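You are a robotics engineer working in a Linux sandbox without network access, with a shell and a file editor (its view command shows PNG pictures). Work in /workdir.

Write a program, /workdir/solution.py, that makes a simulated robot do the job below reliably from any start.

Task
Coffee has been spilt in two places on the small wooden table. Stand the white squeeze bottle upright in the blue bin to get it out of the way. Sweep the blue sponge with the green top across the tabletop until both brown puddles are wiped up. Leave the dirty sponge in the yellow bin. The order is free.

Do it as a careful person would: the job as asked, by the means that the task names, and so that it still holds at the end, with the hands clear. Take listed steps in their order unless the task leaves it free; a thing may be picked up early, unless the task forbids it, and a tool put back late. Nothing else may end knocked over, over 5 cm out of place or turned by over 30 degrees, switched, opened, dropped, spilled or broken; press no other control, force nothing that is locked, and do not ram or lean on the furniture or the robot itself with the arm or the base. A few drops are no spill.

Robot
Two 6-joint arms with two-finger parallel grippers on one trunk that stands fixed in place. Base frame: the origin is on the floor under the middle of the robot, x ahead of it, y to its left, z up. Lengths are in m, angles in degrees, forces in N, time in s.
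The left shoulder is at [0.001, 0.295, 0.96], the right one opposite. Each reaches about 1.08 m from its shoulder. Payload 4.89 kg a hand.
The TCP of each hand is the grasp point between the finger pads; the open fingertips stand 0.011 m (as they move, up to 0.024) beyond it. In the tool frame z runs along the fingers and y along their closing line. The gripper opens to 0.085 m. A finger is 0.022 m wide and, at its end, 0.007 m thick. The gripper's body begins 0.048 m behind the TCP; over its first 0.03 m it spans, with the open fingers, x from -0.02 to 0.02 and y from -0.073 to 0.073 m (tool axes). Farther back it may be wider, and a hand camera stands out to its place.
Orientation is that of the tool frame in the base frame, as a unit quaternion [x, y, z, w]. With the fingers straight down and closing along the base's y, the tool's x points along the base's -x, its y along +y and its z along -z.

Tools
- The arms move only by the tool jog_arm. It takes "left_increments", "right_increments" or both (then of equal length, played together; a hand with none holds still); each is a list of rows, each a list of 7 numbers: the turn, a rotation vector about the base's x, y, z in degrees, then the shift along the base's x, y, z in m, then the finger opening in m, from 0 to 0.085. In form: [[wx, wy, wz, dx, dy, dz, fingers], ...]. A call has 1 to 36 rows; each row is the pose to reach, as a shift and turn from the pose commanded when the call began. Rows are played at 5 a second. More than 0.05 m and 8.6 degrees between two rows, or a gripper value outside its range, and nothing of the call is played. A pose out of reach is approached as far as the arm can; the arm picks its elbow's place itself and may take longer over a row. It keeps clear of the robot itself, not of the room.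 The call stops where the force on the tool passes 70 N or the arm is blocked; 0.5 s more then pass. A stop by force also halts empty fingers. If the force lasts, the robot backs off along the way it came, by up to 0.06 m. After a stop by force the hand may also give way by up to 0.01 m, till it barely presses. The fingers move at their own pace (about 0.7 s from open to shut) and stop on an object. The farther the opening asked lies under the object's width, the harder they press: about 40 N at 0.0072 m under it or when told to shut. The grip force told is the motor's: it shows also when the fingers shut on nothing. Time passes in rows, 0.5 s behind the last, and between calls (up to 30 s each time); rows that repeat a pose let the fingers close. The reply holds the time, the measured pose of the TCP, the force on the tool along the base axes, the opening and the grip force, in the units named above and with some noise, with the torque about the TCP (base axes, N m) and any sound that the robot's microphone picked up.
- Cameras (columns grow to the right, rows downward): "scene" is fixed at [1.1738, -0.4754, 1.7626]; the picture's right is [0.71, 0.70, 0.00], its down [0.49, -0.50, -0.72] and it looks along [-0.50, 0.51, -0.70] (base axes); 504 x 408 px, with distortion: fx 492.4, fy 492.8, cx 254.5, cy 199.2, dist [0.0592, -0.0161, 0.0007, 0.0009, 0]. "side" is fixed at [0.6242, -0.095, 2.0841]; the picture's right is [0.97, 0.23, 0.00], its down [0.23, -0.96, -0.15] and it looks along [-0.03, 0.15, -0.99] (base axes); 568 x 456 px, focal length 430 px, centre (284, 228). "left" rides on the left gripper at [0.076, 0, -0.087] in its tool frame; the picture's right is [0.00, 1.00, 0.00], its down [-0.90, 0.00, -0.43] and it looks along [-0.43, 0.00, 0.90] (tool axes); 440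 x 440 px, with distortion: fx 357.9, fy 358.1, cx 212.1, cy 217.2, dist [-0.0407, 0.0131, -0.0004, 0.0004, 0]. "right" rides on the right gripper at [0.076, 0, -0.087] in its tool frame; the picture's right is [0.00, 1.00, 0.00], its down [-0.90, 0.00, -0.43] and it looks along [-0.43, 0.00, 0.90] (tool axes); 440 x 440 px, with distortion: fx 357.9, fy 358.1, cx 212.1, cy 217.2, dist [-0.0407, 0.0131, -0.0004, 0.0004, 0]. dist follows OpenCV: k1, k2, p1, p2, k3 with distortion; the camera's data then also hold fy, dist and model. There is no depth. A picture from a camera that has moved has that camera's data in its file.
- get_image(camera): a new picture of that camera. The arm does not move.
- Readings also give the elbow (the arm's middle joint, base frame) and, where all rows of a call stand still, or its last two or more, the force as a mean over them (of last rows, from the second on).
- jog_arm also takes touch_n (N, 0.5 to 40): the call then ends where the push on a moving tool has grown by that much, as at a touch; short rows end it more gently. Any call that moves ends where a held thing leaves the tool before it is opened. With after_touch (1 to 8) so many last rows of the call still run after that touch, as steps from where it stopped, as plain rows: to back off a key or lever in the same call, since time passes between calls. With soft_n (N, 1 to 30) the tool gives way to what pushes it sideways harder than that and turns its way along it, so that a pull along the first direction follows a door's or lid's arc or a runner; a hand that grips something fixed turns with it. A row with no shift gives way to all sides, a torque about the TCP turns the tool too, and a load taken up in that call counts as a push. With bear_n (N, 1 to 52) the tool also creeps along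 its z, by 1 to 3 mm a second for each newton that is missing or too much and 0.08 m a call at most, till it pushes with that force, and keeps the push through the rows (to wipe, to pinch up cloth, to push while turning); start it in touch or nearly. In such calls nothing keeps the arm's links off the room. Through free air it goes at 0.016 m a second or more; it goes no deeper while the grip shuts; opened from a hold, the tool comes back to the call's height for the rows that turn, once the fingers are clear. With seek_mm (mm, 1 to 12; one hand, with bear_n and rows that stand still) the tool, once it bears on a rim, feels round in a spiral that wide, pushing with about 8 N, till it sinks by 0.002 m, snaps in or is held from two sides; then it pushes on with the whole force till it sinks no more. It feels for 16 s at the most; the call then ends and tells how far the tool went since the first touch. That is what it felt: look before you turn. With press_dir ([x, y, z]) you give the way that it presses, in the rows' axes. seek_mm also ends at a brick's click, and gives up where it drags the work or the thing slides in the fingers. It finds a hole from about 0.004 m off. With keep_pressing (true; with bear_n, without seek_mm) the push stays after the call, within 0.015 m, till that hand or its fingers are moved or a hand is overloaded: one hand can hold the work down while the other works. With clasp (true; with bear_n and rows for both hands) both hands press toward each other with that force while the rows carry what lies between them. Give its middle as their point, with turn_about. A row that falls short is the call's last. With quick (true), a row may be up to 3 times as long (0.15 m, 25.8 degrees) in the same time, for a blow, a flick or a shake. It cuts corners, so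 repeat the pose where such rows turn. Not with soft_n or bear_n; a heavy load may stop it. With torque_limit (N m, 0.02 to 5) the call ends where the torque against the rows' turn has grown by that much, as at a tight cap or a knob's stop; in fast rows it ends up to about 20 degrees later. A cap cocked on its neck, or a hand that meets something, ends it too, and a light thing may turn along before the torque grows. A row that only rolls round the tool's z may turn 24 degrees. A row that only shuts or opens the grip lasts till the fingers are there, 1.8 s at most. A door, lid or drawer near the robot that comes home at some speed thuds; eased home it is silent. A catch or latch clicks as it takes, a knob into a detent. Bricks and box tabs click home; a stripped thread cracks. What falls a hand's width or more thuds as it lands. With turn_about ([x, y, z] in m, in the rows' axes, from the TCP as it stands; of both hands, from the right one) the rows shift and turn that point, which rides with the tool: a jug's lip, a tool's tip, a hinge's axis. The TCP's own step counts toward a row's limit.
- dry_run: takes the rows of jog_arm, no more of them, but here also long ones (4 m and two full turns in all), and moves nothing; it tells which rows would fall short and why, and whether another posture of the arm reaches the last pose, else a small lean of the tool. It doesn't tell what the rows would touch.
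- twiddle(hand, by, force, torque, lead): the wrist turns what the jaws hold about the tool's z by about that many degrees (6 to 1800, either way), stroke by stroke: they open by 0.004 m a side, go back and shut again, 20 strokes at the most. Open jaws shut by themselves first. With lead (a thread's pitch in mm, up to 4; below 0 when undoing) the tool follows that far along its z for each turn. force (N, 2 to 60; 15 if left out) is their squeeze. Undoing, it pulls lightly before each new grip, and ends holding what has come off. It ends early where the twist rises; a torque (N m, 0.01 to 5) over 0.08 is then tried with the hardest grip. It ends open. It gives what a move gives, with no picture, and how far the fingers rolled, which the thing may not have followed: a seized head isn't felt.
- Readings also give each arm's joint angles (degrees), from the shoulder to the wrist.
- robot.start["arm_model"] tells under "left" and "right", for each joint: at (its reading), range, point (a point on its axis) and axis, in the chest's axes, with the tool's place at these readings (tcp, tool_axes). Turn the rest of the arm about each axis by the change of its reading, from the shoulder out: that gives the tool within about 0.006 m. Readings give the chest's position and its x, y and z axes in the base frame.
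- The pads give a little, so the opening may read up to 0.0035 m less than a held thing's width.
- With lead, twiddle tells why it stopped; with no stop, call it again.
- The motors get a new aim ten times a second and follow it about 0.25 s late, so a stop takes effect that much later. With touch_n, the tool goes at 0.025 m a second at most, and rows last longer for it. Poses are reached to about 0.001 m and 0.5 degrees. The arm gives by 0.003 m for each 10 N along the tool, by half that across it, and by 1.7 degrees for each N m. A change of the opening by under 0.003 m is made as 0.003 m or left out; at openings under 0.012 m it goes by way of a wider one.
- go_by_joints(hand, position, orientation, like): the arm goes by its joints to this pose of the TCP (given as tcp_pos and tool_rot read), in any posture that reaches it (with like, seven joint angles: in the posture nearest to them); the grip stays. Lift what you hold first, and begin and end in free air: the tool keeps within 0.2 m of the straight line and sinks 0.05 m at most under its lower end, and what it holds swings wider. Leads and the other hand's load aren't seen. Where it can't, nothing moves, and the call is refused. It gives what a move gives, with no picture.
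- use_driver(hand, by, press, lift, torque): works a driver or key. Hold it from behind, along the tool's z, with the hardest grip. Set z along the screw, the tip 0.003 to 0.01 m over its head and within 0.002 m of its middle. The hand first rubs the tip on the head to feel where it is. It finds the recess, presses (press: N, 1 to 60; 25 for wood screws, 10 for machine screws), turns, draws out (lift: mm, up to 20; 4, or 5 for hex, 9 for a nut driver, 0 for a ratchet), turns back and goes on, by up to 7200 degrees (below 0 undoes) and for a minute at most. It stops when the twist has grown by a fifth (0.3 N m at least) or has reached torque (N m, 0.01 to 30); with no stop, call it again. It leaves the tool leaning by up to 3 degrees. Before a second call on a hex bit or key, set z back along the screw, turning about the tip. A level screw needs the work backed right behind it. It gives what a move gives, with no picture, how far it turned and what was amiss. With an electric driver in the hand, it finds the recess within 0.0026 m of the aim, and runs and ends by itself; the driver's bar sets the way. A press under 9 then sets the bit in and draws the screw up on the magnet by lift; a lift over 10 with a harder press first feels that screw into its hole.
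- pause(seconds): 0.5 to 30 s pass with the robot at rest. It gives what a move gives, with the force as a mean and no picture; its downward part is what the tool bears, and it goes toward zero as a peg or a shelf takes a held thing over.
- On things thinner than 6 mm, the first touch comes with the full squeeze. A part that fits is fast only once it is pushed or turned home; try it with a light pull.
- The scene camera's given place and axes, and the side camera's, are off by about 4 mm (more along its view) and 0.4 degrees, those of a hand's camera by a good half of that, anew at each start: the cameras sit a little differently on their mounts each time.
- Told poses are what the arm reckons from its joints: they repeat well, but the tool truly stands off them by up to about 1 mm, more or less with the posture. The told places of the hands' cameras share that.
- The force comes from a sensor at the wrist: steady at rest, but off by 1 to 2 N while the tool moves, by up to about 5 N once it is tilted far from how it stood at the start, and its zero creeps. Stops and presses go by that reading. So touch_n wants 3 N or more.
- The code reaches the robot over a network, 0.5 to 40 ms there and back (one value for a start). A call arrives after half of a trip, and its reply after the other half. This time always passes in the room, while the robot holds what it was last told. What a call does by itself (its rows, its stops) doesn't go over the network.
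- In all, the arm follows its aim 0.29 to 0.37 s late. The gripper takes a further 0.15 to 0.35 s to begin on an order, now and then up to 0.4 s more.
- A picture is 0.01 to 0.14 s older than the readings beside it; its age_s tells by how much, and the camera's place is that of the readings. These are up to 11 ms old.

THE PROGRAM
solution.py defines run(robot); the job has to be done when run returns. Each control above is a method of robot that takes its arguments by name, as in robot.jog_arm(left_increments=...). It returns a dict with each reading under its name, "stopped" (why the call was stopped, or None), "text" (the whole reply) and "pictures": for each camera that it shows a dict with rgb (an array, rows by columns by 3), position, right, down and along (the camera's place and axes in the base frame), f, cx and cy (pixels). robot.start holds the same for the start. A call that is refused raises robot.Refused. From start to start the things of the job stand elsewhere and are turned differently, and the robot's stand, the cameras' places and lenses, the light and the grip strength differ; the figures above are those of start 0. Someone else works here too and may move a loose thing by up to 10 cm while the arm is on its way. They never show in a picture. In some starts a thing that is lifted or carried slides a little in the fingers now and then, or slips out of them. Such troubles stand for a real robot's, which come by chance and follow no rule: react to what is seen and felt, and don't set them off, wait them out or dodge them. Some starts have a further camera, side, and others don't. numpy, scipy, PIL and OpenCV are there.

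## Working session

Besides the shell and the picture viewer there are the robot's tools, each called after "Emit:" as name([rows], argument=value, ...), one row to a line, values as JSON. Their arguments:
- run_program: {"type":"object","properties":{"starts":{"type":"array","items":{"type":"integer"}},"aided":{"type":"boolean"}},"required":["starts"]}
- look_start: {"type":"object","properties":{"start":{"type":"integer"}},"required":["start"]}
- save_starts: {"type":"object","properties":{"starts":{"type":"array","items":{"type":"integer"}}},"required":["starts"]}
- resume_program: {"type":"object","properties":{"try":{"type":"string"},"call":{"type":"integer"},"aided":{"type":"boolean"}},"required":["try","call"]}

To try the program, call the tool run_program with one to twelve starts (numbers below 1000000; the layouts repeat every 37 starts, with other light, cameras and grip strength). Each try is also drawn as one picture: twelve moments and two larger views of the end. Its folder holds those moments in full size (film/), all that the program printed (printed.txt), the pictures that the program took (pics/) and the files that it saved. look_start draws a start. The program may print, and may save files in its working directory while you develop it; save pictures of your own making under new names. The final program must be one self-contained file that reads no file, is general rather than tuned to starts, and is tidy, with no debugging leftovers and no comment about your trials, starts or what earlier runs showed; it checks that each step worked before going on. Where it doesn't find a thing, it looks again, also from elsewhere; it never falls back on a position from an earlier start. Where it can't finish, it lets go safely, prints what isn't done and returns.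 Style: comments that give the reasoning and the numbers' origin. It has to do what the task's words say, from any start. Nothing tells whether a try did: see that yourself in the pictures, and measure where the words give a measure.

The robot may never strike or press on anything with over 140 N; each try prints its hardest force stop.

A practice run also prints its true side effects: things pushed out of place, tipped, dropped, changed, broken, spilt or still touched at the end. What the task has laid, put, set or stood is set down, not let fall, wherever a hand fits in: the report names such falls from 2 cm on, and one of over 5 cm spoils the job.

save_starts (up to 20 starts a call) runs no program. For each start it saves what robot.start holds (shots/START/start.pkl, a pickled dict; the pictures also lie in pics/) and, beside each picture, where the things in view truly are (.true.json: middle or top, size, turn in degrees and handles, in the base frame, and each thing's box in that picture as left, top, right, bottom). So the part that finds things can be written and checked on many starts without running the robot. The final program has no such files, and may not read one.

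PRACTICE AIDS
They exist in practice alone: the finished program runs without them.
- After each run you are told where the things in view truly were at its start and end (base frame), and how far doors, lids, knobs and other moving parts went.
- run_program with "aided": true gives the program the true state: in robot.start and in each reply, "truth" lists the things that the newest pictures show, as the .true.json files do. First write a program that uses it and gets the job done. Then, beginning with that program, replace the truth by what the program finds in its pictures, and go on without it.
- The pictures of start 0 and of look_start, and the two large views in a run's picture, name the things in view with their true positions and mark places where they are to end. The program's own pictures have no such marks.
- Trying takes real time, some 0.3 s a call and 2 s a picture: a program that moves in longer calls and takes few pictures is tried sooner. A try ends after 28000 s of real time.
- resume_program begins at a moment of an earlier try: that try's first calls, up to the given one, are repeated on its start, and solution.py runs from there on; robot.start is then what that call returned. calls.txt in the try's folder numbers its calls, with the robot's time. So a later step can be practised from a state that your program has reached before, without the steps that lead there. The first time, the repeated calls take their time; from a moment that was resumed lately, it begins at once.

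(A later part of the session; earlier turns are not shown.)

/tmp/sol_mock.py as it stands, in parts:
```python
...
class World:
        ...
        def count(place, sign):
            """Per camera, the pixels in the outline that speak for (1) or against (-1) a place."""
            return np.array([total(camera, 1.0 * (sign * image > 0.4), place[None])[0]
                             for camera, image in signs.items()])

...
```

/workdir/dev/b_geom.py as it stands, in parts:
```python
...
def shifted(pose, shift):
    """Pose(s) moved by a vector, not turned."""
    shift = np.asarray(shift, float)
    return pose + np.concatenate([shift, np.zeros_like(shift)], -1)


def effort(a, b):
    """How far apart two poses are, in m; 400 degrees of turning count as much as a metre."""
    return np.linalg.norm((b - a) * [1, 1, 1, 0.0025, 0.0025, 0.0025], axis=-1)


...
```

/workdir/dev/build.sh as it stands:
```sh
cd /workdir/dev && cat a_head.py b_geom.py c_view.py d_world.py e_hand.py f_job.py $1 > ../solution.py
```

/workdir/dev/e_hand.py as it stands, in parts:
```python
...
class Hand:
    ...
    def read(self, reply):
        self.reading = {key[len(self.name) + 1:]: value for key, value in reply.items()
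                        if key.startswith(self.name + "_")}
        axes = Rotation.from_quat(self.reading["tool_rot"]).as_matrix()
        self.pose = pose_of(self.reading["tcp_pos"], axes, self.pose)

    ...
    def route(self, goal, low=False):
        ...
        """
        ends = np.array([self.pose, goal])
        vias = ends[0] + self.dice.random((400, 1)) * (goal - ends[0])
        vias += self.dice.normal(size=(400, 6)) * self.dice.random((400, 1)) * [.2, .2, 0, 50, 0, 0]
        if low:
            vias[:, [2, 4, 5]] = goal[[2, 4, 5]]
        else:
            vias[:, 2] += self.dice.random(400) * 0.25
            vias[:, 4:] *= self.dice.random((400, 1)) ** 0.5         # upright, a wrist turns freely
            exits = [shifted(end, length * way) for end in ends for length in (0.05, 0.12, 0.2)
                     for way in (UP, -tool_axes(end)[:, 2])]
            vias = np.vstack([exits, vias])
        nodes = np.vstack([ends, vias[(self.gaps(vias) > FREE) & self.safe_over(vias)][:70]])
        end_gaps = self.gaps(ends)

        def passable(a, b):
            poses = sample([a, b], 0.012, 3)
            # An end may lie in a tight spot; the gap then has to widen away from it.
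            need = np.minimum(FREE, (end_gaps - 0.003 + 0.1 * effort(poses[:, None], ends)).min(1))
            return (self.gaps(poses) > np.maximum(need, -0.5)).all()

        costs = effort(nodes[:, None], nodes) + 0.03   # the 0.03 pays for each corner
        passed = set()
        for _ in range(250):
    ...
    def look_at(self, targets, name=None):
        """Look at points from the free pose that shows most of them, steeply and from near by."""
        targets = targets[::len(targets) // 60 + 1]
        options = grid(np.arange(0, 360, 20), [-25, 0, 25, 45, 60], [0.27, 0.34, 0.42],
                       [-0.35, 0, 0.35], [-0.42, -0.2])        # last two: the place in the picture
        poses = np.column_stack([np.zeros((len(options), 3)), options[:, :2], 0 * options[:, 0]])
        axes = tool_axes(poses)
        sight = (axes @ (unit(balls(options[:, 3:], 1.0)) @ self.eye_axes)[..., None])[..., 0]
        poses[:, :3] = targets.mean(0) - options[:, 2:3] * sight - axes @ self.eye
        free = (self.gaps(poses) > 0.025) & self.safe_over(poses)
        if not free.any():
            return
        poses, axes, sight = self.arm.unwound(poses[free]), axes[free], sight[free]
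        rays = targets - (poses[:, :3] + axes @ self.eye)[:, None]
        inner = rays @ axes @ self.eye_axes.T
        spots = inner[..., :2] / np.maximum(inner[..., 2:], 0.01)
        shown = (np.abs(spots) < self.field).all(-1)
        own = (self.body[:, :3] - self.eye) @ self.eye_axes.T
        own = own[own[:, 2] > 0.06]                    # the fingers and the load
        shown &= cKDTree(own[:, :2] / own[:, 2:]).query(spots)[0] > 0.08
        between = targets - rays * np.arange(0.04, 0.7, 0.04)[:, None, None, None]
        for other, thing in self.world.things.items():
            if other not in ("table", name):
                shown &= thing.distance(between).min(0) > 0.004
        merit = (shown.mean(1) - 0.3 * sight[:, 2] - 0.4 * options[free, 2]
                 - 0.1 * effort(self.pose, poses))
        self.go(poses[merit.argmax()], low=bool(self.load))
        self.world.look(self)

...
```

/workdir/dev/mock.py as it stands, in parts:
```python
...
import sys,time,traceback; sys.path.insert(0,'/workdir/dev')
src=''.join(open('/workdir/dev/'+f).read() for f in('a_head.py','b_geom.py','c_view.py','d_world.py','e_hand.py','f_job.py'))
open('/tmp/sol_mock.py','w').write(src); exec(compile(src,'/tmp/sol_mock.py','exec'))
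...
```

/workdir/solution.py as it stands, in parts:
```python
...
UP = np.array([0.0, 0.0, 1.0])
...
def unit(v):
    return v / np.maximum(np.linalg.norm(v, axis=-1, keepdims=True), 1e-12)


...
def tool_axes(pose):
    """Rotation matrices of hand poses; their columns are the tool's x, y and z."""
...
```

```bash
cd /workdir/dev && export OMP_NUM_THREADS=1; (timeout 560 python mock.py 0 > m0.txt 2>&1 &); timeout 560 python mock.py 1 > m1.txt 2>&1; sleep 5; cut -c1-330 m0.txt
```

```text
0:    198s 77c 65l cpu7 Lr pick:r:bo:55/0.112/h300 NOROUTElow NOROUTElow Ll Ll pick:l:sp:45/0.033/h-25 s45 s45 s45 s45 Ll s45 s45 s45 s30 Ll [drop l 17] [drop l 17] [drop l 17]
1:    154s 60c 50l cpu6 Ll pick:l:bo:55/0.112/h310 Ll Ll pick:l:sp:45/0.033/h265 s255 s255 s255 Ll s270 s270 s270 Ll Ll [drop l 12] [drop l 12] [drop l 12]
2:    185s 77c 62l cpu5 Ll pick:l:bo:55/0.112/h10 Ll pick:l:sp:25/0.035/h298 aside pick:l:sp:45/0.033/h300 s270 s270 s270 Ll s270 s270 s270 Ll [drop l 17] [drop l 17] [drop l 17]
3:    200s 83c 68l cpu7 Lr pick:r:bo:55/0.112/h70 Ll Ll pick:l:sp:45/0.033/h302 s270 s270 s270 s270 s300 s300 s300 s315 Ll s270 s270 s270 Ll [drop l 22] [drop l 22] [drop l 22]
4:    214s 85c 72l cpu7 Lr pick:r:bo:55/0.112/h70 Ll pick:l:sp:45/0.033/h-29 s45 s30 s30 s30 s30 s30 Ll Ll s45 s45 s45 Ll [drop l 28] [drop l 28] [drop l 27] [drop l 27]
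5:    226s 90c 73l cpu6 Lr pick:r:bo:55/0.112/h60 Ll Ll pick:r:sp:45/0.033/h64 aside pick:l:sp:45/0.033/h270 s270 s270 s270 s270 s270 Ll s270 s270 s270 Ll [drop l 24] [drop l 24] [drop l 24]
6:    199s 77c 64l cpu6 Ll pick:l:bo:55/0.112/h300 Ll Ll pick:l:sp:45/0.033/h-14 s45 s45 s60 s15 s15 Ll s30 s30 s30 s30 Ll [drop l 23] [drop l 23] [drop l 23]
7:    220s 90c 73l cpu7 Ll pick:l:bo:55/0.112/h300 Ll pick:r:sp:45/0.033/h83 aside pick:l:sp:45/0.033/h270 s270 s270 s270 s270 Ll Ll s270 s270 s270 s270 Ll [drop l 25] [drop l 25] [drop l 25]
8:    223s 86c 72l cpu6 Lr pick:r:bo:55/0.112/h70 Lr Ll pick:r:sp:45/0.033/h258 s300 s315 s315 s315 s315 Lr s375 s375 s360 s360 s360 Lr [drop r 23] [drop r 23] [drop r 23]
9:    245s 96c 78l cpu8 Lr pick:r:bo:55/0.112/h70 Ll pick:r:sp:45/0.033/h137 aside pick:l:sp:45/0.033/h300 s255 s255 s255 s330 NOROUTElow NOROUTElow Ll s30 s30 s30 s30 s30 Ll [drop l 17] [drop l 17] [drop l 17]
10:    195s 76c 64l cpu7 Lr pick:r:bo:55/0.112/h340 Ll Ll pick:l:sp:45/0.033/h301 s270 s270 s270 s270 Ll s255 s255 s255 s255 Ll Ll [drop l 23] [drop l 23] [drop l 23]
11:    209s 83c 67l cpu6 Ll pick:l:bo:55/0.112/h300 Ll pick:l:sp:45/0.033/h260 s270 s270 s285 s315 s315 s300 s300 s330 Ll s315 s315 s315 s315 Ll [drop l 24] [drop l 24] [drop l 24]
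12:    199s 82c 68l cpu7 Ll pick:l:bo:55/0.112/h310 Ll Ll pick:l:sp:45/0.033/h6 s45 s45 s45 s45 Ll Ll s15 s15 s15 s0 s0 s0 Ll [drop l 27] [drop l 27] [drop l 27]
13:    206s 80c 66l cpu7 Lr pick:r:bo:55/0.112/h70 Ll pick:l:sp:45/0.033/h-22 s45 s45 s30 s30 s30 s30 Ll s45 s45 s30 s30 Ll Ll [drop l 23] [drop l 23] [drop l 23]
14:    174s 69c 58l cpu5 Ll pick:l:bo:55/0.112/h280 Ll Ll pick:l:sp:45/0.033/h192 s240 s240 s240 s240 Ll s270 s270 s270 Ll Ll [drop l 20] [drop l 20] [drop l 20]
15:    192s 77c 66l cpu6 Lr pick:r:bo:55/0.112/h60 Ll pick:l:sp:45/0.033/h40 s45 s45 s45 NOROUTElow Ll s270 s270 s270 s270 Ll Ll [drop l 14] [drop l 14] [drop l 14]
16:    212s 80c 67l cpu6 Lr pick:r:bo:55/0.112/h50 Ll Ll pick:l:sp:45/0.033/h270 s270 s270 s270 s270 s270 Ll s255 s255 s255 s255 Ll Ll [drop l 17] [drop l 17] [drop l 17]
17:    203s 82c 66l cpu5 Ll pick:l:bo:55/0.112/h280 Ll Ll pick:r:sp:45/0.033/h140 aside pick:l:sp:45/0.033/h300 s270 s270 s270 Ll s270 s270 s270 s270 Ll [drop l 32] [drop l 32] [drop l 32]
18:    335s 135c 107l cpu12 Lr pick:r:bo:55/0.112/h40 Lr cov0.99 pick:l:sp:45/0.033/h0 aside pick:r:sp:45/0.033/h30 cov0.99 NOROUTElow NOROUTElow s315 s315 s315 s315 s345 s300 s300 NOROUTElow NOROUTElow Lr Lr cov0.98 cov0.98 s345 s345 s360 s345 s345 s345 s360 s345 s330 s360 s345 s345 Lr [drop r 18] [drop r 18] NOROUTE [drop r 18
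19:    217s 83c 68l cpu6 Ll pick:l:bo:55/0.112/h10 Ll pick:l:sp:45/0.033/h246 s240 s240 s255 s255 s255 Ll s270 s270 s270 s300 s300 s315 Ll [drop l 17] [drop l 17] [drop l 17]
20:    175s 71c 59l cpu5 Ll pick:l:bo:55/0.112/h-20 Ll Ll Ll pick:l:sp:45/0.033/h57 s45 s45 s45 Ll s75 s75 s75 s75 s75 Ll [drop l 30] [drop l 30] [drop l 30]
21:    242s 97c 80l cpu8 Lr pick:r:bo:55/0.112/h70 Ll pick:r:sp:45/0.033/h102 aside pick:l:sp:45/0.033/h300 s270 s270 s270 s270 Ll s270 s270 s285 s285 NOROUTElow NOROUTElow Ll [drop l 34] [drop l 34] NOROUTE [drop l 34]
22:    227s 90c 73l cpu7 Ll pick:l:bo:55/0.112/h300 Ll pick:r:sp:45/0.033/h327 aside pick:l:sp:45/0.033/h-15 s0 s0 s0 s0 Ll s45 s45 s45 s45 Ll [drop l 27] [drop l 27] NOROUTE [drop l 27] [drop l 27]
23:    215s 83c 70l cpu6 Lr pick:r:bo:55/0.112/h60 Ll pick:l:sp:45/0.033/h4 s45 s45 s30 s30 s30 Ll s60 s60 s60 s60 Ll [drop l 16] [drop l 16] [drop l 16]
24:    189s 75c 64l cpu6 Lr pick:r:bo:55/0.112/h80 Ll pick:l:sp:45/0.033/h188 s240 s240 s240 s240 Ll s270 s270 s270 NOROUTElow NOROUTElow Ll [drop l 40] [drop l 40] [drop l 40]
25:    243s 102c 85l cpu6 Lr pick:r:bo:55/0.112/h350 Lr Ll Lr pick:l:sp:45/0.033/h73 aside pick:r:sp:45/0.033/h105 s105 s105 s105 s105 Lr s120 s120 s120 s120 Lr [drop r 15] [drop r 15] [drop r 15]
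26:    234s 92c 77l cpu6 Lr pick:r:bo:55/0.112/h340 Lr Ll pick:r:sp:45/0.033/h283 s315 s330 s330 s330 s330 s330 Lr s375 s375 s375 s375 s375 Lr [drop r 21] [drop r 21] NOROUTE [drop r 21]
27:    190s 75c 63l cpu8 Ll pick:l:bo:55/0.112/h320 Ll Ll pick:l:sp:45/0.033/h302 s270 s270 s270 NOROUTElow NOROUTElow Ll s15 s15 s15 s15 s15 NOROUTElow NOROUTElow Ll [drop l 35] [drop l 35] [drop l 35]
28:    203s 77c 64l cpu10 Lr pick:r:bo:55/0.112/h150 Lr Lr pick:r:sp:45/0.033/h134 s135 s135 s135 s135 NOROUTElow NOROUTElow Lr s330 s330 s330 s330 s330 Lr [drop r 12] [drop r 12] [drop r 12]
29:    224s 88c 72l cpu7 Ll pick:l:bo:55/0.112/h300 Ll Ll pick:r:sp:45/0.033/h147 aside pick:l:sp:45/0.033/h300 s270 s270 s270 s270 Ll Ll s240 s240 s240 Ll [drop l 29] [drop l 29] [drop l 29]
30:    235s 93c 74l cpu7 Ll pick:l:bo:55/0.112/h40 Lr Lr pick:l:sp:0/0.035/h175 aside pick:r:sp:45/0.033/h60 s90 s90 s90 s90 Lr s90 s90 s90 s90 s90 Lr Lr [drop r 14] [drop r 14] [drop r 14]
31:    213s 87c 71l cpu9 Ll pick:l:bo:55/0.112/h310 Ll pick:l:sp:45/0.033/h284 s270 s270 s270 s255 s255 s315 s315 s315 Ll s270 s270 s270 s270 NOROUTElow NOROUTElow Ll [drop l 12] [drop l 12] [drop l 12]
32:    172s 68c 57l cpu7 Lr pick:r:bo:55/0.112/h180 Lr Lr pick:r:sp:45/0.033/h242 s255 s255 s255 s255 Lr s330 s330 s330 Lr [drop r 12] [drop r 12] [drop r 12]
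33:    172s 69c 58l cpu7 Lr pick:r:bo:55/0.112/h80 Ll pick:l:sp:45/0.033/h194 s225 s225 s225 s225 Ll s270 s270 s270 Ll Ll [drop l 33] [drop l 33] [drop l 33]
34:    219s 91c 76l cpu7 Lr pick:r:bo:55/0.112/h70 Lr Ll pick:r:sp:45/0.033/h277 s315 s315 s330 s330 s330 Lr s375 s375 s375 s375 s375 NOROUTElow NOROUTElow s45 Lr [drop r 15] [drop r 15] [drop r 15]
35:    262s 103c 84l cpu10 Ll pick:l:bo:55/0.112/h270 NOROUTElow NOROUTElow Ll Ll pick:r:sp:45/0.033/h329 aside pick:l:sp:45/0.033/h-15 s0 s0 s0 s0 s15 s15 s300 Ll s270 s270 s270 NOROUTElow NOROUTElow Ll [drop l 12] [drop l 12] [drop l 12]
36:    165s 65c 54l cpu6 Ll pick:l:bo:55/0.112/h270 Ll Ll pick:l:sp:45/0.033/h210 s225 s225 s225 Ll s270 s270 s270 s270 Ll Ll [drop l 14] [drop l 14] [drop l 14]
{'route': 1.4, 'plan_bottle': 0.2, 'look_at': 1.8, 'pick': 0.3, 'plan_hop': 0.2, 'plan_strokes': 1.3, 'plan_discard': 0.4, 'put_aside': 0.2}
```

```bash
cd /workdir/dev && grep -n "TROUBLE\|Not done\|given up\|Error\|cov\|aside\|NOROUTE \|drop . [4-9][0-9]\|inf" m1.txt | cut -c1-600; tail -1 m1.txt
```

```text
6:5:    225s 90c 73l cpu6 moved:sponge Lr pick:r:bo:55/0.112/h60 Ll Ll pick:r:sp:45/0.033/h65 aside pick:l:sp:45/0.033/h270 s270 s270 s270 s270 s270 Ll s270 s270 s270 Ll [drop l 24] [drop l 24] [drop l 24]
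8:7:    219s 89c 72l cpu7 moved:bottle Ll pick:l:bo:55/0.112/h310 Ll pick:r:sp:45/0.033/h83 aside pick:l:sp:45/0.033/h270 s270 s270 s270 s270 Ll Ll s270 s270 s270 s270 Ll [drop l 25] [drop l 25] [drop l 25]
10:9:    240s 95c 78l cpu8 moved:blue Lr pick:r:bo:55/0.112/h60 Ll pick:r:sp:45/0.033/h137 aside pick:l:sp:45/0.033/h300 s255 s255 s255 s330 NOROUTElow NOROUTElow Ll s30 s30 s30 s30 Ll [drop l 17] [drop l 17] [drop l 17]
12:11:    251s 102c 81l cpu6 moved:sponge Ll pick:l:bo:55/0.112/h300 Ll pick:r:sp:45/0.033/h92 aside pick:l:sp:45/0.033/h300 s270 s270 s285 s315 s315 s300 s300 s330 Ll s315 s315 s315 s315 Ll [drop l 24] [drop l 24] [drop l 24]
16:15: A step had to be given up: no hand can get at the sponge.
17:A step had to be given up: no hand can get at the sponge.
18:A step had to be given up: no hand can get at the sponge.
19:A step had to be given up: no hand can get at the sponge.
20:Not done: some coffee is still on the table.
21:Not done: the sponge is not in the yellow bin.
22:   111s 61c 43l cpu12 moved:blue Lr pick:r:bo:55/0.112/h70 Ll TROUBLE(no hand can get at the sponge) TROUBLE(no hand can get at the sponge) TROUBLE(no hand can get at the sponge) TROUBLE(no hand can get at the sponge) TROUBLE(no hand can get at the sponge) TROUBLE(no hand can get at the sponge) TROUBLE(no hand can get at the sponge) TROUBLE(no hand can get at the sponge) TROUBLE(no hand can get at the sponge) TROUBLE(no hand can get at the sponge) [drop l 14] TROUBLE(no hand can get at the sponge) [drop l 14] TROUBLE(no hand can get at the sponge) [drop l 14] TROUBLE(no hand can get at the 
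24:17:    207s 85c 69l cpu6 moved:bottle Ll pick:l:bo:55/0.112/h270 Ll Ll Ll pick:r:sp:45/0.033/h140 aside pick:l:sp:45/0.033/h300 s270 s270 s270 Ll s270 s270 s270 s270 Ll [drop l 32] [drop l 32] [drop l 32]
25:18:    293s 116c 92l cpu9 moved:sponge Lr pick:r:bo:55/0.112/h40 Lr cov0.99 pick:r:sp:45/0.033/h349 cov0.99 NOROUTElow s330 s330 s330 s330 s315 s345 s300 s300 NOROUTElow NOROUTElow Lr Lr cov0.98 cov0.98 s345 s345 s360 s345 s345 s345 s360 s345 s330 s360 s345 s345 Lr [drop r 18] [drop r 18] [drop r 18]
28:21:    242s 97c 80l cpu8 moved:sponge Lr pick:r:bo:55/0.112/h70 Ll pick:r:sp:45/0.033/h106 aside pick:l:sp:45/0.033/h300 s270 s270 s270 s270 Ll s270 s270 s285 s285 NOROUTElow NOROUTElow Ll [drop l 34] [drop l 34] NOROUTE [drop l 34]
29:22:    220s 88c 72l cpu6 moved:yellow Ll pick:l:bo:55/0.112/h300 Ll Ll pick:r:sp:45/0.033/h327 aside pick:l:sp:45/0.033/h-15 s0 s0 s0 s0 Ll s45 s45 s45 Ll [drop l 40] [drop l 40] [drop l 40]
31:24: A step had to be given up: no hand can lay the sponge in the yellow bin.
32:A step had to be given up: no hand can lay the sponge in the yellow bin.
33:Not done: the sponge is not in the yellow bin.
34:   182s 73c 65l cpu12 moved:yellow Lr pick:r:bo:55/0.112/h80 Ll pick:l:sp:45/0.033/h188 s240 s240 s240 s240 Ll s270 s270 s270 NOROUTElow NOROUTElow Ll [drop l inf] [drop r inf] TROUBLE(no hand can lay the sponge in the yellow bin) [drop l inf] [drop r inf] TROUBLE(no hand can lay the sponge in the yellow bin) [drop l inf] [drop r inf] TROUBLE(no hand can lay the sponge in the yellow bin) [drop l inf] [drop r inf] TROUBLE(no hand can lay the sponge in the yellow bin) [drop l inf] [drop r inf] TROUBLE(no hand can lay the sponge in the yellow bin) aside [drop l inf] [drop r inf] TROUBLE(no han
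36:26:    235s 92c 77l cpu6 moved:sponge Lr pick:r:bo:55/0.112/h340 NOROUTElow NOROUTElow Lr Ll pick:r:sp:45/0.033/h302 s315 s330 s330 s330 s330 s330 Lr s375 s375 s375 s375 s375 Lr [drop r 21] [drop r 21] NOROUTE [drop r 21]
37:27:    209s 83c 70l cpu9 moved:blue Lr pick:r:bo:55/0.112/h350 Ll pick:l:sp:45/0.033/h302 s270 s270 s270 NOROUTElow NOROUTElow Ll cov0.99 cov0.99 NOROUTElow s240 s240 s240 s240 s240 s240 Ll [drop l 35] [drop l 35] [drop l 35]
38:28:    224s 87c 69l cpu8 moved:blue Lr pick:r:bo:55/0.112/h150 Lr Lr pick:r:sp:25/0.035/h134 aside pick:r:sp:45/0.033/h300 s300 s300 s300 s300 Lr s330 s330 s330 s330 s330 Lr [drop r 12] [drop r 12] [drop r 12]
39:29:    245s 99c 82l cpu6 moved:blue Lr pick:r:bo:55/0.112/h300 NOROUTElow NOROUTElow Ll Ll Ll pick:r:sp:45/0.033/h147 aside pick:l:sp:45/0.033/h-15 s60 s60 s60 s60 Ll Ll s75 s75 s75 s75 Ll [drop l 29] [drop l 29] [drop l 29]
40:30:    236s 93c 74l cpu7 moved:blue Ll pick:l:bo:55/0.112/h40 Lr Lr pick:l:sp:0/0.035/h175 aside pick:r:sp:45/0.033/h75 s90 s90 s90 s90 Lr s90 s90 s90 s90 s90 Lr Lr [drop r 14] [drop r 14] [drop r 14]
43:33:    214s 86c 71l cpu10 moved:blue Lr pick:r:bo:55/0.112/h70 Ll Ll cov0.99 pick:l:sp:45/0.033/h14 cov0.99 NOROUTElow NOROUTElow s225 s225 s225 s240 s240 s240 s240 s240 Ll s270 s270 s270 Ll Ll [drop l 33] [drop l 33] [drop l 33]
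47:{'route': 1.1, 'plan_bottle': 0.2, 'look_at': 1.8, 'pick': 0.4, 'plan_hop': 0.1, 'plan_strokes': 1.3, 'plan_discard': 0.4, 'put_aside': 0.2}
{'route': 1.1, 'plan_bottle': 0.2, 'look_at': 1.8, 'pick': 0.4, 'plan_hop': 0.1, 'plan_strokes': 1.3, 'plan_discard': 0.4, 'put_aside': 0.2}
```

```bash
cd /workdir/dev && python - <<'EOF'
def sub(f,a,b):
    s=open(f).read(); assert s.count(a)==1,(f,a,s.count(a)); open(f,'w').write(s.replace(a,b))
sub('e_hand.py','''                     for way in (UP, -tool_axes(end)[:, 2])]
''','''                     for way in (UP, -tool_axes(end)[:, 2], unit(self.parking[:3] - end[:3]))]
''')
EOF
export OMP_NUM_THREADS=1; python mock.py 0 18 21 22 26 | cut -c1-420; sh build.sh z_log.py; python -c "
import ast;ast.parse(open('/workdir/solution.py').read())"; python -m pyflakes /workdir/solution.py 2>&1 | head
```

```text
18:    335s 135c 107l cpu11 Lr pick:r:bo:55/0.112/h40 Lr cov0.99 pick:l:sp:45/0.033/h0 aside pick:r:sp:45/0.033/h30 cov0.99 NOROUTElow NOROUTElow s315 s315 s315 s315 s345 s300 s300 NOROUTElow NOROUTElow Lr Lr cov0.98 cov0.98 s345 s345 s360 s345 s345 s345 s360 s345 s330 s360 s345 s345 Lr [drop r 18] [drop r 18] NOROUTE [drop r 18]
21:    242s 97c 80l cpu8 Lr pick:r:bo:55/0.112/h70 Ll pick:r:sp:45/0.033/h102 aside pick:l:sp:45/0.033/h300 s270 s270 s270 s270 Ll s270 s270 s285 s285 NOROUTElow NOROUTElow NOROUTE Ll [drop l 34] [drop l 34] [drop l 34]
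22:    227s 90c 73l cpu7 Ll pick:l:bo:55/0.112/h300 Ll pick:r:sp:45/0.033/h327 aside pick:l:sp:45/0.033/h-15 s0 s0 s0 s0 Ll s45 s45 s45 s45 Ll [drop l 27] [drop l 27] NOROUTE [drop l 27] [drop l 27]
26:    234s 92c 77l cpu6 Lr pick:r:bo:55/0.112/h340 Lr Ll pick:r:sp:45/0.033/h283 s315 s330 s330 s330 s330 s330 Lr s375 s375 s375 s375 s375 Lr [drop r 21] [drop r 21] NOROUTE [drop r 21]
{'route': 1.1, 'plan_bottle': 0.1, 'look_at': 1.7, 'pick': 0.1, 'plan_hop': 0.1, 'plan_strokes': 1.1, 'put_aside': 0.2, 'plan_discard': 0.3}
python3.13: No module named pyflakes
```

```bash
cd /workdir/dev && export OMP_NUM_THREADS=1; sed 's/^JIT=int/_r=Hand.route\ndef rr(h,g,low=False):\n    n=[0]; _g=h.gaps\n    r=_r(h,g,low)\n    if not low and (r is None or len(r)>2):\n        P=sample([h.pose,g],.03,8); print("\\nroute",h.name,None if r is None else len(r),h.pose.round(2),g.round(2),"\\n",h.gaps(P).round(3).tolist(),"\\n",h.arm.solve(np.array([h.pose,g]))[0].round(0).tolist()); print(r if r is None else r.round(2))\n    return r\nHand.route=rr\nnp.set_printoptions(suppress=True,linewidth=200)\nJIT=int/' mock.py > /tmp/mock2.py; python /tmp/mock2.py 0 18 21 22 26 | cut -c1-300
```

```text
18: 
route right 3 [ 0.67 -0.25  0.97 30.   45.   -0.  ] [  0.66   0.17   0.97 315.    45.     0.  ] 
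 [0.002, -0.003, -0.002, -0.007, -0.006, -0.012, -0.014, -0.007, -0.007, -0.007, -0.011, -0.026, -0.032, -0.02, -0.032, -0.031, -0.032, -0.021, -1.0, -1.0, -1.0, -1.0, -1.0, -1.0, -1.0, -1.0, -1.0, -1.0, -1.0, -1.0, -1.0, -1.0, -1.0, 0.03, 0.03, 0.03] 
 [[-7.0, 15.0, 123.0, 177.0, 65.0, 152.0], [47.0, 56.0, 41.0, 95.0, 135.0, -87.0]]
[[  0.58  -0.22   0.99  88.28  38.42  -0.  ]
 [  0.5   -0.02   1.06 234.47  27.42  -0.  ]
 [  0.66   0.17   0.97 315.    45.     0.  ]]

route right 3 [  0.7    0.1    0.97 300.    45.     0.  ] [  0.59   0.08   1.21 120.   -25.     0.  ] 
 [-0.001, -1.0, -1.0, -1.0, -1.0, -1.0, -1.0, -1.0, -1.0, -1.0, -1.0, -1.0, -1.0, -1.0, -1.0, 0.05, 0.05, 0.05, 0.05, 0.05, 0.05, 0.05, 0.05, 0.05, 0.05, 0.05, 0.05, 0.05, 0.05, 0.05, 0.05, 0.05] 
 [[41.0, 59.0, 33.0, 81.0, 134.0, -74.0], [41.0, 44.0, 20.0, 59.0, 115.0, 102.0]]
[[  0.68   0.13   1.01 300.    45.     0.  ]
 [  0.57   0.16   1.03 286.    28.04   0.  ]
 [  0.59   0.08   1.21 120.   -25.     0.  ]]

route right None [  0.56   0.07   1.01 360.    60.     0.  ] [ 0.93 -0.03  1.08 44.39 25.    0.  ] 
 [0.048, 0.038, -1.0, -1.0, -1.0, -1.0, -1.0, -1.0, -0.006, -0.007, -0.006, -1.0, -1.0, -1.0, -1.0, -1.0, -1.0, -1.0, -1.0, -1.0, -1.0, -1.0, -1.0, -1.0, -1.0, -1.0, -1.0, -1.0, -1.0, -1.0, -1.0, -1.0, -1.0, -1.0, -1.0, -1.0, -1.0, 0.019, 0.019, 0.02, 0.02, 0.021, 0.022, 0.028] 
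 [[46.0, 30.0, 105.0, 185.0, 129.0, -153.0], [13.0, 61.0, 15.0, 98.0, 77.0, 151.0]]
None

route right 3 [  0.56   0.07   1.01 360.    60.     0.  ] [ 0.93 -0.03  1.08 44.39 25.    0.  ] 
 [0.048, 0.038, -1.0, -1.0, -1.0, -1.0, -1.0, -1.0, -0.006, -0.007, -0.006, -1.0, -1.0, -1.0, -1.0, -1.0, -1.0, -1.0, -1.0, -1.0, -1.0, -1.0, -1.0, -1.0, -1.0, -1.0, -1.0, -1.0, -1.0, -1.0, -1.0, -1.0, -1.0, -1.0, -1.0, -1.0, -1.0, 0.019, 0.019, 0.02, 0.02, 0.021, 0.022, 0.028] 
 [[46.0, 30.0, 105.0, 185.0, 129.0, -153.0], [13.0, 61.0, 15.0, 98.0, 77.0, 151.0]]
[[  0.54   0.06   1.08 315.2   19.47   0.  ]
 [  0.73   0.04   1.11 106.77   7.93   0.  ]
 [  0.93  -0.03   1.08  44.39  25.     0.  ]]
   335s 135c 107l cpu11 Lr pick:r:bo:55/0.112/h40 Lr cov0.99 pick:l:sp:45/0.033/h0 aside pick:r:sp:45/0.033/h30 cov0.99 NOROUTElow NOROUTElow s315 s315 s315 s315 s345 s300 s300 NOROUTElow NOROUTElow Lr Lr cov0.98 cov0.98 s345 s345 s360 s345 s345 s345 s360 s345 s330 s360 s345 s345 Lr [drop r 18] [dro
21: 
route left None [  0.96   0.3    0.97 285.    45.    -0.  ] [ 0.69  0.05  1.01 20.   60.    0.  ] 
 [0.031, 0.032, -1.0, -1.0, -1.0, -1.0, -1.0, -1.0, -1.0, -1.0, -1.0, -1.0, -1.0, -1.0, -1.0, -1.0, -1.0, -1.0, -1.0, -1.0, -1.0, -1.0, -1.0, -1.0, -1.0, 0.011, -1.0, -1.0, -1.0, -1.0, -1.0, -1.0, -1.0, 0.05, 0.043] 
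 [[-12.0, 57.0, 41.0, 101.0, 45.0, 94.0], [33.0, 34.0, 97.0, 177.0, 134.0, -146.0]]
None

route left 3 [  0.96   0.3    0.97 285.    45.    -0.  ] [ 0.69  0.05  1.01 20.   60.    0.  ] 
 [0.031, 0.032, -1.0, -1.0, -1.0, -1.0, -1.0, -1.0, -1.0, -1.0, -1.0, -1.0, -1.0, -1.0, -1.0, -1.0, -1.0, -1.0, -1.0, -1.0, -1.0, -1.0, -1.0, -1.0, -1.0, 0.011, -1.0, -1.0, -1.0, -1.0, -1.0, -1.0, -1.0, 0.05, 0.043] 
 [[-12.0, 57.0, 41.0, 101.0, 45.0, 94.0], [33.0, 34.0, 97.0, 177.0, 134.0, -146.0]]
[[  0.67   0.12   1.06 191.66  18.65  -0.  ]
 [  0.67   0.09   1.04  63.54  33.15  -0.  ]
 [  0.69   0.05   1.01  20.    60.     0.  ]]

route left 4 [ 0.69  0.05  1.01 20.   60.   -0.  ] [  1.02   0.03   1.06 307.12  45.    10.  ] 
 [0.046, -1.0, -1.0, -1.0, -1.0, -1.0, -1.0, 0.009, -1.0, -1.0, -1.0, -1.0, -1.0, -1.0, -1.0, -1.0, -1.0, -1.0, -1.0, -1.0, -1.0, -1.0, -1.0, -1.0, -1.0, -1.0, -1.0, -1.0, -1.0, -1.0, -1.0, -1.0, -1.0, -1.0, -1.0, -1.0, -1.0, 0.023, 0.033, 0.028] 
 [[33.0, 34.0, 97.0, 177.0, 134.0, -146.0], [9.0, 69.0, 15.0, 124.0, 66.0, 141.0]]
[[  0.65   0.03   1.05  68.33  43.14   0.6 ]
 [  0.68   0.14   1.04 181.8   27.08   2.33]
 [  0.9    0.12   1.11 272.66  37.19   7.14]
 [  1.02   0.03   1.06 307.12  45.    10.  ]]
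   242s 97c 80l cpu8 Lr pick:r:bo:55/0.112/h70 Ll pick:r:sp:45/0.033/h102 aside pick:l:sp:45/0.033/h300 s270 s270 s270 s270 Ll s270 s270 s285 s285 NOROUTElow NOROUTElow NOROUTE Ll [drop l 34] [drop l 34] [drop l 34]
22: 
route left None [ 0.65  0.02  1.01 20.   60.    0.  ] [  1.03   0.16   1.06 304.4   40.    10.  ] 
 [0.026, -1.0, -1.0, -1.0, -1.0, -1.0, -1.0, 0.009, -1.0, -1.0, -1.0, -1.0, -1.0, -1.0, -1.0, -1.0, -1.0, -1.0, -1.0, -1.0, -1.0, -1.0, -1.0, -1.0, -1.0, -1.0, -1.0, -1.0, -1.0, -1.0, -1.0, -1.0, -1.0, -1.0, -1.0, -1.0, -1.0, -1.0, 0.031, 0.028] 
 [[38.0, 33.0, 97.0, 173.0, 137.0, -142.0], [1.0, 67.0, 13.0, 112.0, 63.0, 130.0]]
None

route left 3 [ 0.65  0.02  1.01 20.   60.    0.  ] [  1.03   0.16   1.06 304.4   40.    10.  ] 
 [0.026, -1.0, -1.0, -1.0, -1.0, -1.0, -1.0, 0.009, -1.0, -1.0, -1.0, -1.0, -1.0, -1.0, -1.0, -1.0, -1.0, -1.0, -1.0, -1.0, -1.0, -1.0, -1.0, -1.0, -1.0, -1.0, -1.0, -1.0, -1.0, -1.0, -1.0, -1.0, -1.0, -1.0, -1.0, -1.0, -1.0, -1.0, 0.031, 0.028] 
 [[38.0, 33.0, 97.0, 173.0, 137.0, -142.0], [1.0, 67.0, 13.0, 112.0, 63.0, 130.0]]
[[  0.63   0.12   1.13 167.49  12.53   1.01]
 [  0.84   0.16   1.1  258.58  31.45   5.69]
 [  1.03   0.16   1.06 304.4   40.    10.  ]]
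   227s 90c 73l cpu7 Ll pick:l:bo:55/0.112/h300 Ll pick:r:sp:45/0.033/h327 aside pick:l:sp:45/0.033/h-15 s0 s0 s0 s0 Ll s45 s45 s45 s45 Ll [drop l 27] [drop l 27] NOROUTE [drop l 27] [drop l 27]
26: 
route right None [  0.59   0.1    1.01 360.    60.     0.  ] [ 0.96 -0.04  1.07 43.27 35.   10.  ] 
 [0.05, 0.05, -1.0, -1.0, -1.0, -1.0, -1.0, -1.0, 0.05, 0.05, -1.0, -1.0, -1.0, -1.0, -1.0, -1.0, -1.0, -1.0, -1.0, -1.0, -1.0, -1.0, -1.0, -1.0, -1.0, -1.0, -1.0, -1.0, -1.0, -1.0, -1.0, -1.0, -1.0, -1.0, -1.0, -1.0, -1.0, -1.0, -1.0, -1.0, -1.0, 0.03, 0.035, 0.037] 
 [[46.0, 35.0, 97.0, 182.0, 128.0, -153.0], [9.0, 61.0, 20.0, 107.0, 64.0, 155.0]]
None

route right 3 [  0.59   0.1    1.01 360.    60.     0.  ] [ 0.96 -0.04  1.07 43.27 35.   10.  ] 
 [0.05, 0.05, -1.0, -1.0, -1.0, -1.0, -1.0, -1.0, 0.05, 0.05, -1.0, -1.0, -1.0, -1.0, -1.0, -1.0, -1.0, -1.0, -1.0, -1.0, -1.0, -1.0, -1.0, -1.0, -1.0, -1.0, -1.0, -1.0, -1.0, -1.0, -1.0, -1.0, -1.0, -1.0, -1.0, -1.0, -1.0, -1.0, -1.0, -1.0, -1.0, 0.03, 0.035, 0.037] 
 [[46.0, 35.0, 97.0, 182.0, 128.0, -153.0], [9.0, 61.0, 20.0, 107.0, 64.0, 155.0]]
[[  0.59  -0.     1.1  247.42   8.86   0.59]
 [  0.69   0.02   1.09 136.03  27.32   4.92]
 [  0.96  -0.04   1.07  43.27  35.    10.  ]]
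   234s 92c 77l cpu6 Lr pick:r:bo:55/0.112/h340 Lr Ll pick:r:sp:45/0.033/h283 s315 s330 s330 s330 s330 s330 Lr s375 s375 s375 s375 s375 Lr [drop r 21] [drop r 21] NOROUTE [drop r 21]
{'route': 1.1, 'plan_bottle': 0.1, 'look_at': 1.7, 'pick': 0.1, 'plan_hop': 0.1, 'plan_strokes': 1.0, 'put_aside': 0.1, 'plan_discard': 0.2}
```

```bash
cd /workdir/dev && python - <<'EOF'
def sub(f,a,b):
    s=open(f).read(); assert s.count(a)==1,(f,a,s.count(a)); open(f,'w').write(s.replace(a,b))
sub('e_hand.py','''            vias[:, 4:] *= self.dice.random((400, 1)) ** 0.5         # upright, a wrist turns freely
            exits = [shifted(end, length * way) for end in ends for length in (0.05, 0.12, 0.2)
                     for way in (UP, -tool_axes(end)[:, 2], unit(self.parking[:3] - end[:3]))]
            vias = np.vstack([exits, vias])
''','''            vias[:, 4:] *= self.dice.random((400, 1)) ** 0.5
            exits = [shifted(end, length * way) for end in ends for length in (0.05, 0.12, 0.2)
                     for way in (UP, -tool_axes(end)[:, 2])]
            # Upright and nearer to the shoulder, the wrist can turn all the way round.
            hubs = [[*(end + share * (self.parking - end))[:3], heading, 0, 0]
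                    for end in ends for share in (0.25, 0.5) for heading in ends[:, 3]]
            vias = np.vstack([exits, hubs, vias])
''')
sub('e_hand.py',"- 0.1 * effort(self.pose, poses))","- 0.2 * effort(self.pose, poses))")
EOF
export OMP_NUM_THREADS=1; (python mock.py 0 $(seq 0 18) > m0.txt &) ; python mock.py 0 $(seq 19 36) > m1.txt; sleep 15; cat m0.txt m1.txt | grep -c "NOROUTE "; cat m0.txt m1.txt | grep "NOROUTE \|TROUBLE\|Not done\|Error"| cut -c1-420; cat m0.txt m1.txt | awk '{print $2}' | tr '\n' ' '; sh build.sh z_log.py
```

```text
1
26:    234s 92c 77l cpu8 Lr pick:r:bo:55/0.112/h340 Lr Ll pick:r:sp:45/0.033/h283 s315 s330 s330 s330 s330 s330 Lr s375 s375 s375 s375 s375 Lr [drop r 21] [drop r 21] NOROUTE [drop r 21]
198s 154s 188s 202s 213s 226s 195s 221s 224s 218s 195s 209s 199s 212s 174s 188s 194s 203s 335s 1.3, 204s 171s 221s 227s 215s 189s 250s 234s 159s 204s 223s 235s 213s 172s 172s 220s 262s 165s 0.7, 
```

Emit:
run_program(starts=[26,28,32,0,7,25], aided=true)

```text
start 26: the program ran to its end; ended at 271 s after 330 calls; force stops 0; side effects: none; picture: runs/023_start26/film.png
truly, at the start (base frame, m): squeeze bottle middle [0.648, 0.038, 1.0], turned -139.0 degrees; parts bin middle [0.721, -0.249, 0.955], turned -117.0 degrees; sponge middle [0.546, -0.1, 0.916]; reject cell bin middle [0.974, -0.03, 0.945], turned -126.0 degrees
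truly, at the end (base frame, m): squeeze bottle middle [0.721, -0.249, 1.004], turned -150.0 degrees; parts bin middle [0.721, -0.249, 0.955], turned -117.0 degrees; sponge middle [0.965, -0.052, 0.92]; reject cell bin middle [0.974, -0.03, 0.945], turned -126.0 degrees

start 28: the program ran to its end; ended at 259 s after 303 calls; force stops 0; side effects: none; picture: runs/023_start28/film.png
truly, at the start (base frame, m): squeeze bottle middle [0.479, -0.25, 1.0], turned 18.0 degrees; parts bin middle [0.512, -0.641, 0.955], turned -109.0 degrees; sponge middle [0.342, -0.412, 0.916]; reject cell bin middle [0.926, -0.652, 0.945], turned 139.0 degrees
truly, at the end (base frame, m): squeeze bottle middle [0.513, -0.644, 1.004], turned 29.0 degrees; parts bin middle [0.512, -0.641, 0.955], turned -109.0 degrees; sponge middle [0.917, -0.654, 0.92]; reject cell bin middle [0.926, -0.652, 0.945], turned 139.0 degrees

start 32: the program ran to its end; ended at 221 s after 256 calls; force stops 0; side effects: none; picture: runs/023_start32/film.png
truly, at the start (base frame, m): squeeze bottle middle [0.491, -0.353, 1.0], turned 100.0 degrees; parts bin middle [0.52, -0.64, 0.955], turned 98.0 degrees; sponge middle [0.303, -0.564, 0.916]; reject cell bin middle [0.874, -0.655, 0.945], turned -20.0 degrees
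truly, at the end (base frame, m): squeeze bottle middle [0.519, -0.642, 1.004], turned 111.0 degrees; parts bin middle [0.52, -0.64, 0.955], turned 98.0 degrees; sponge middle [0.88, -0.665, 0.92]; reject cell bin middle [0.874, -0.655, 0.945], turned -20.0 degrees

start 0: the program ran to its end; ended at 310 s after 385 calls; force stops 0; side effects: none; picture: runs/023_start0/film.png
truly, at the start (base frame, m): squeeze bottle middle [0.41, -0.023, 1.0], turned 88.0 degrees; parts bin middle [0.793, -0.181, 0.955], turned 54.0 degrees; sponge middle [0.517, -0.108, 0.916]; reject cell bin middle [0.997, 0.101, 0.945], turned -161.0 degrees
truly, at the end (base frame, m): squeeze bottle middle [0.793, -0.181, 1.004], turned 108.0 degrees; parts bin middle [0.793, -0.181, 0.955], turned 54.0 degrees; sponge middle [0.993, 0.081, 0.92]; reject cell bin middle [0.997, 0.101, 0.945], turned -161.0 degrees

start 7: the program ran to its end; ended at 257 s after 305 calls; force stops 0; side effects: none; picture: runs/023_start7/film.png
truly, at the start (base frame, m): squeeze bottle middle [0.508, 0.132, 1.0], turned -55.0 degrees; parts bin middle [0.831, -0.06, 0.955], turned 45.0 degrees; sponge middle [0.651, -0.169, 0.916]; reject cell bin middle [1.023, 0.111, 0.945], turned 117.0 degrees
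truly, at the end (base frame, m): squeeze bottle middle [0.83, -0.059, 1.004], turned -44.0 degrees; parts bin middle [0.831, -0.06, 0.955], turned 45.0 degrees; sponge middle [1.024, 0.084, 0.92]; reject cell bin middle [1.023, 0.111, 0.945], turned 117.0 degrees

start 25: the program ran to its end; ended at 297 s after 352 calls; force stops 0; side effects: none; picture: runs/023_start25/film.png
truly, at the start (base frame, m): squeeze bottle middle [0.916, 0.078, 1.0], turned 1.0 degrees; parts bin middle [0.533, 0.277, 0.955], turned 91.0 degrees; sponge middle [0.651, 0.119, 0.916]; reject cell bin middle [0.532, -0.285, 0.945], turned 96.0 degrees
truly, at the end (base frame, m): squeeze bottle middle [0.531, 0.279, 1.004], turned 21.0 degrees; parts bin middle [0.533, 0.277, 0.955], turned 90.0 degrees; sponge middle [0.519, -0.281, 0.92]; reject cell bin middle [0.532, -0.285, 0.945], turned 96.0 degrees
```

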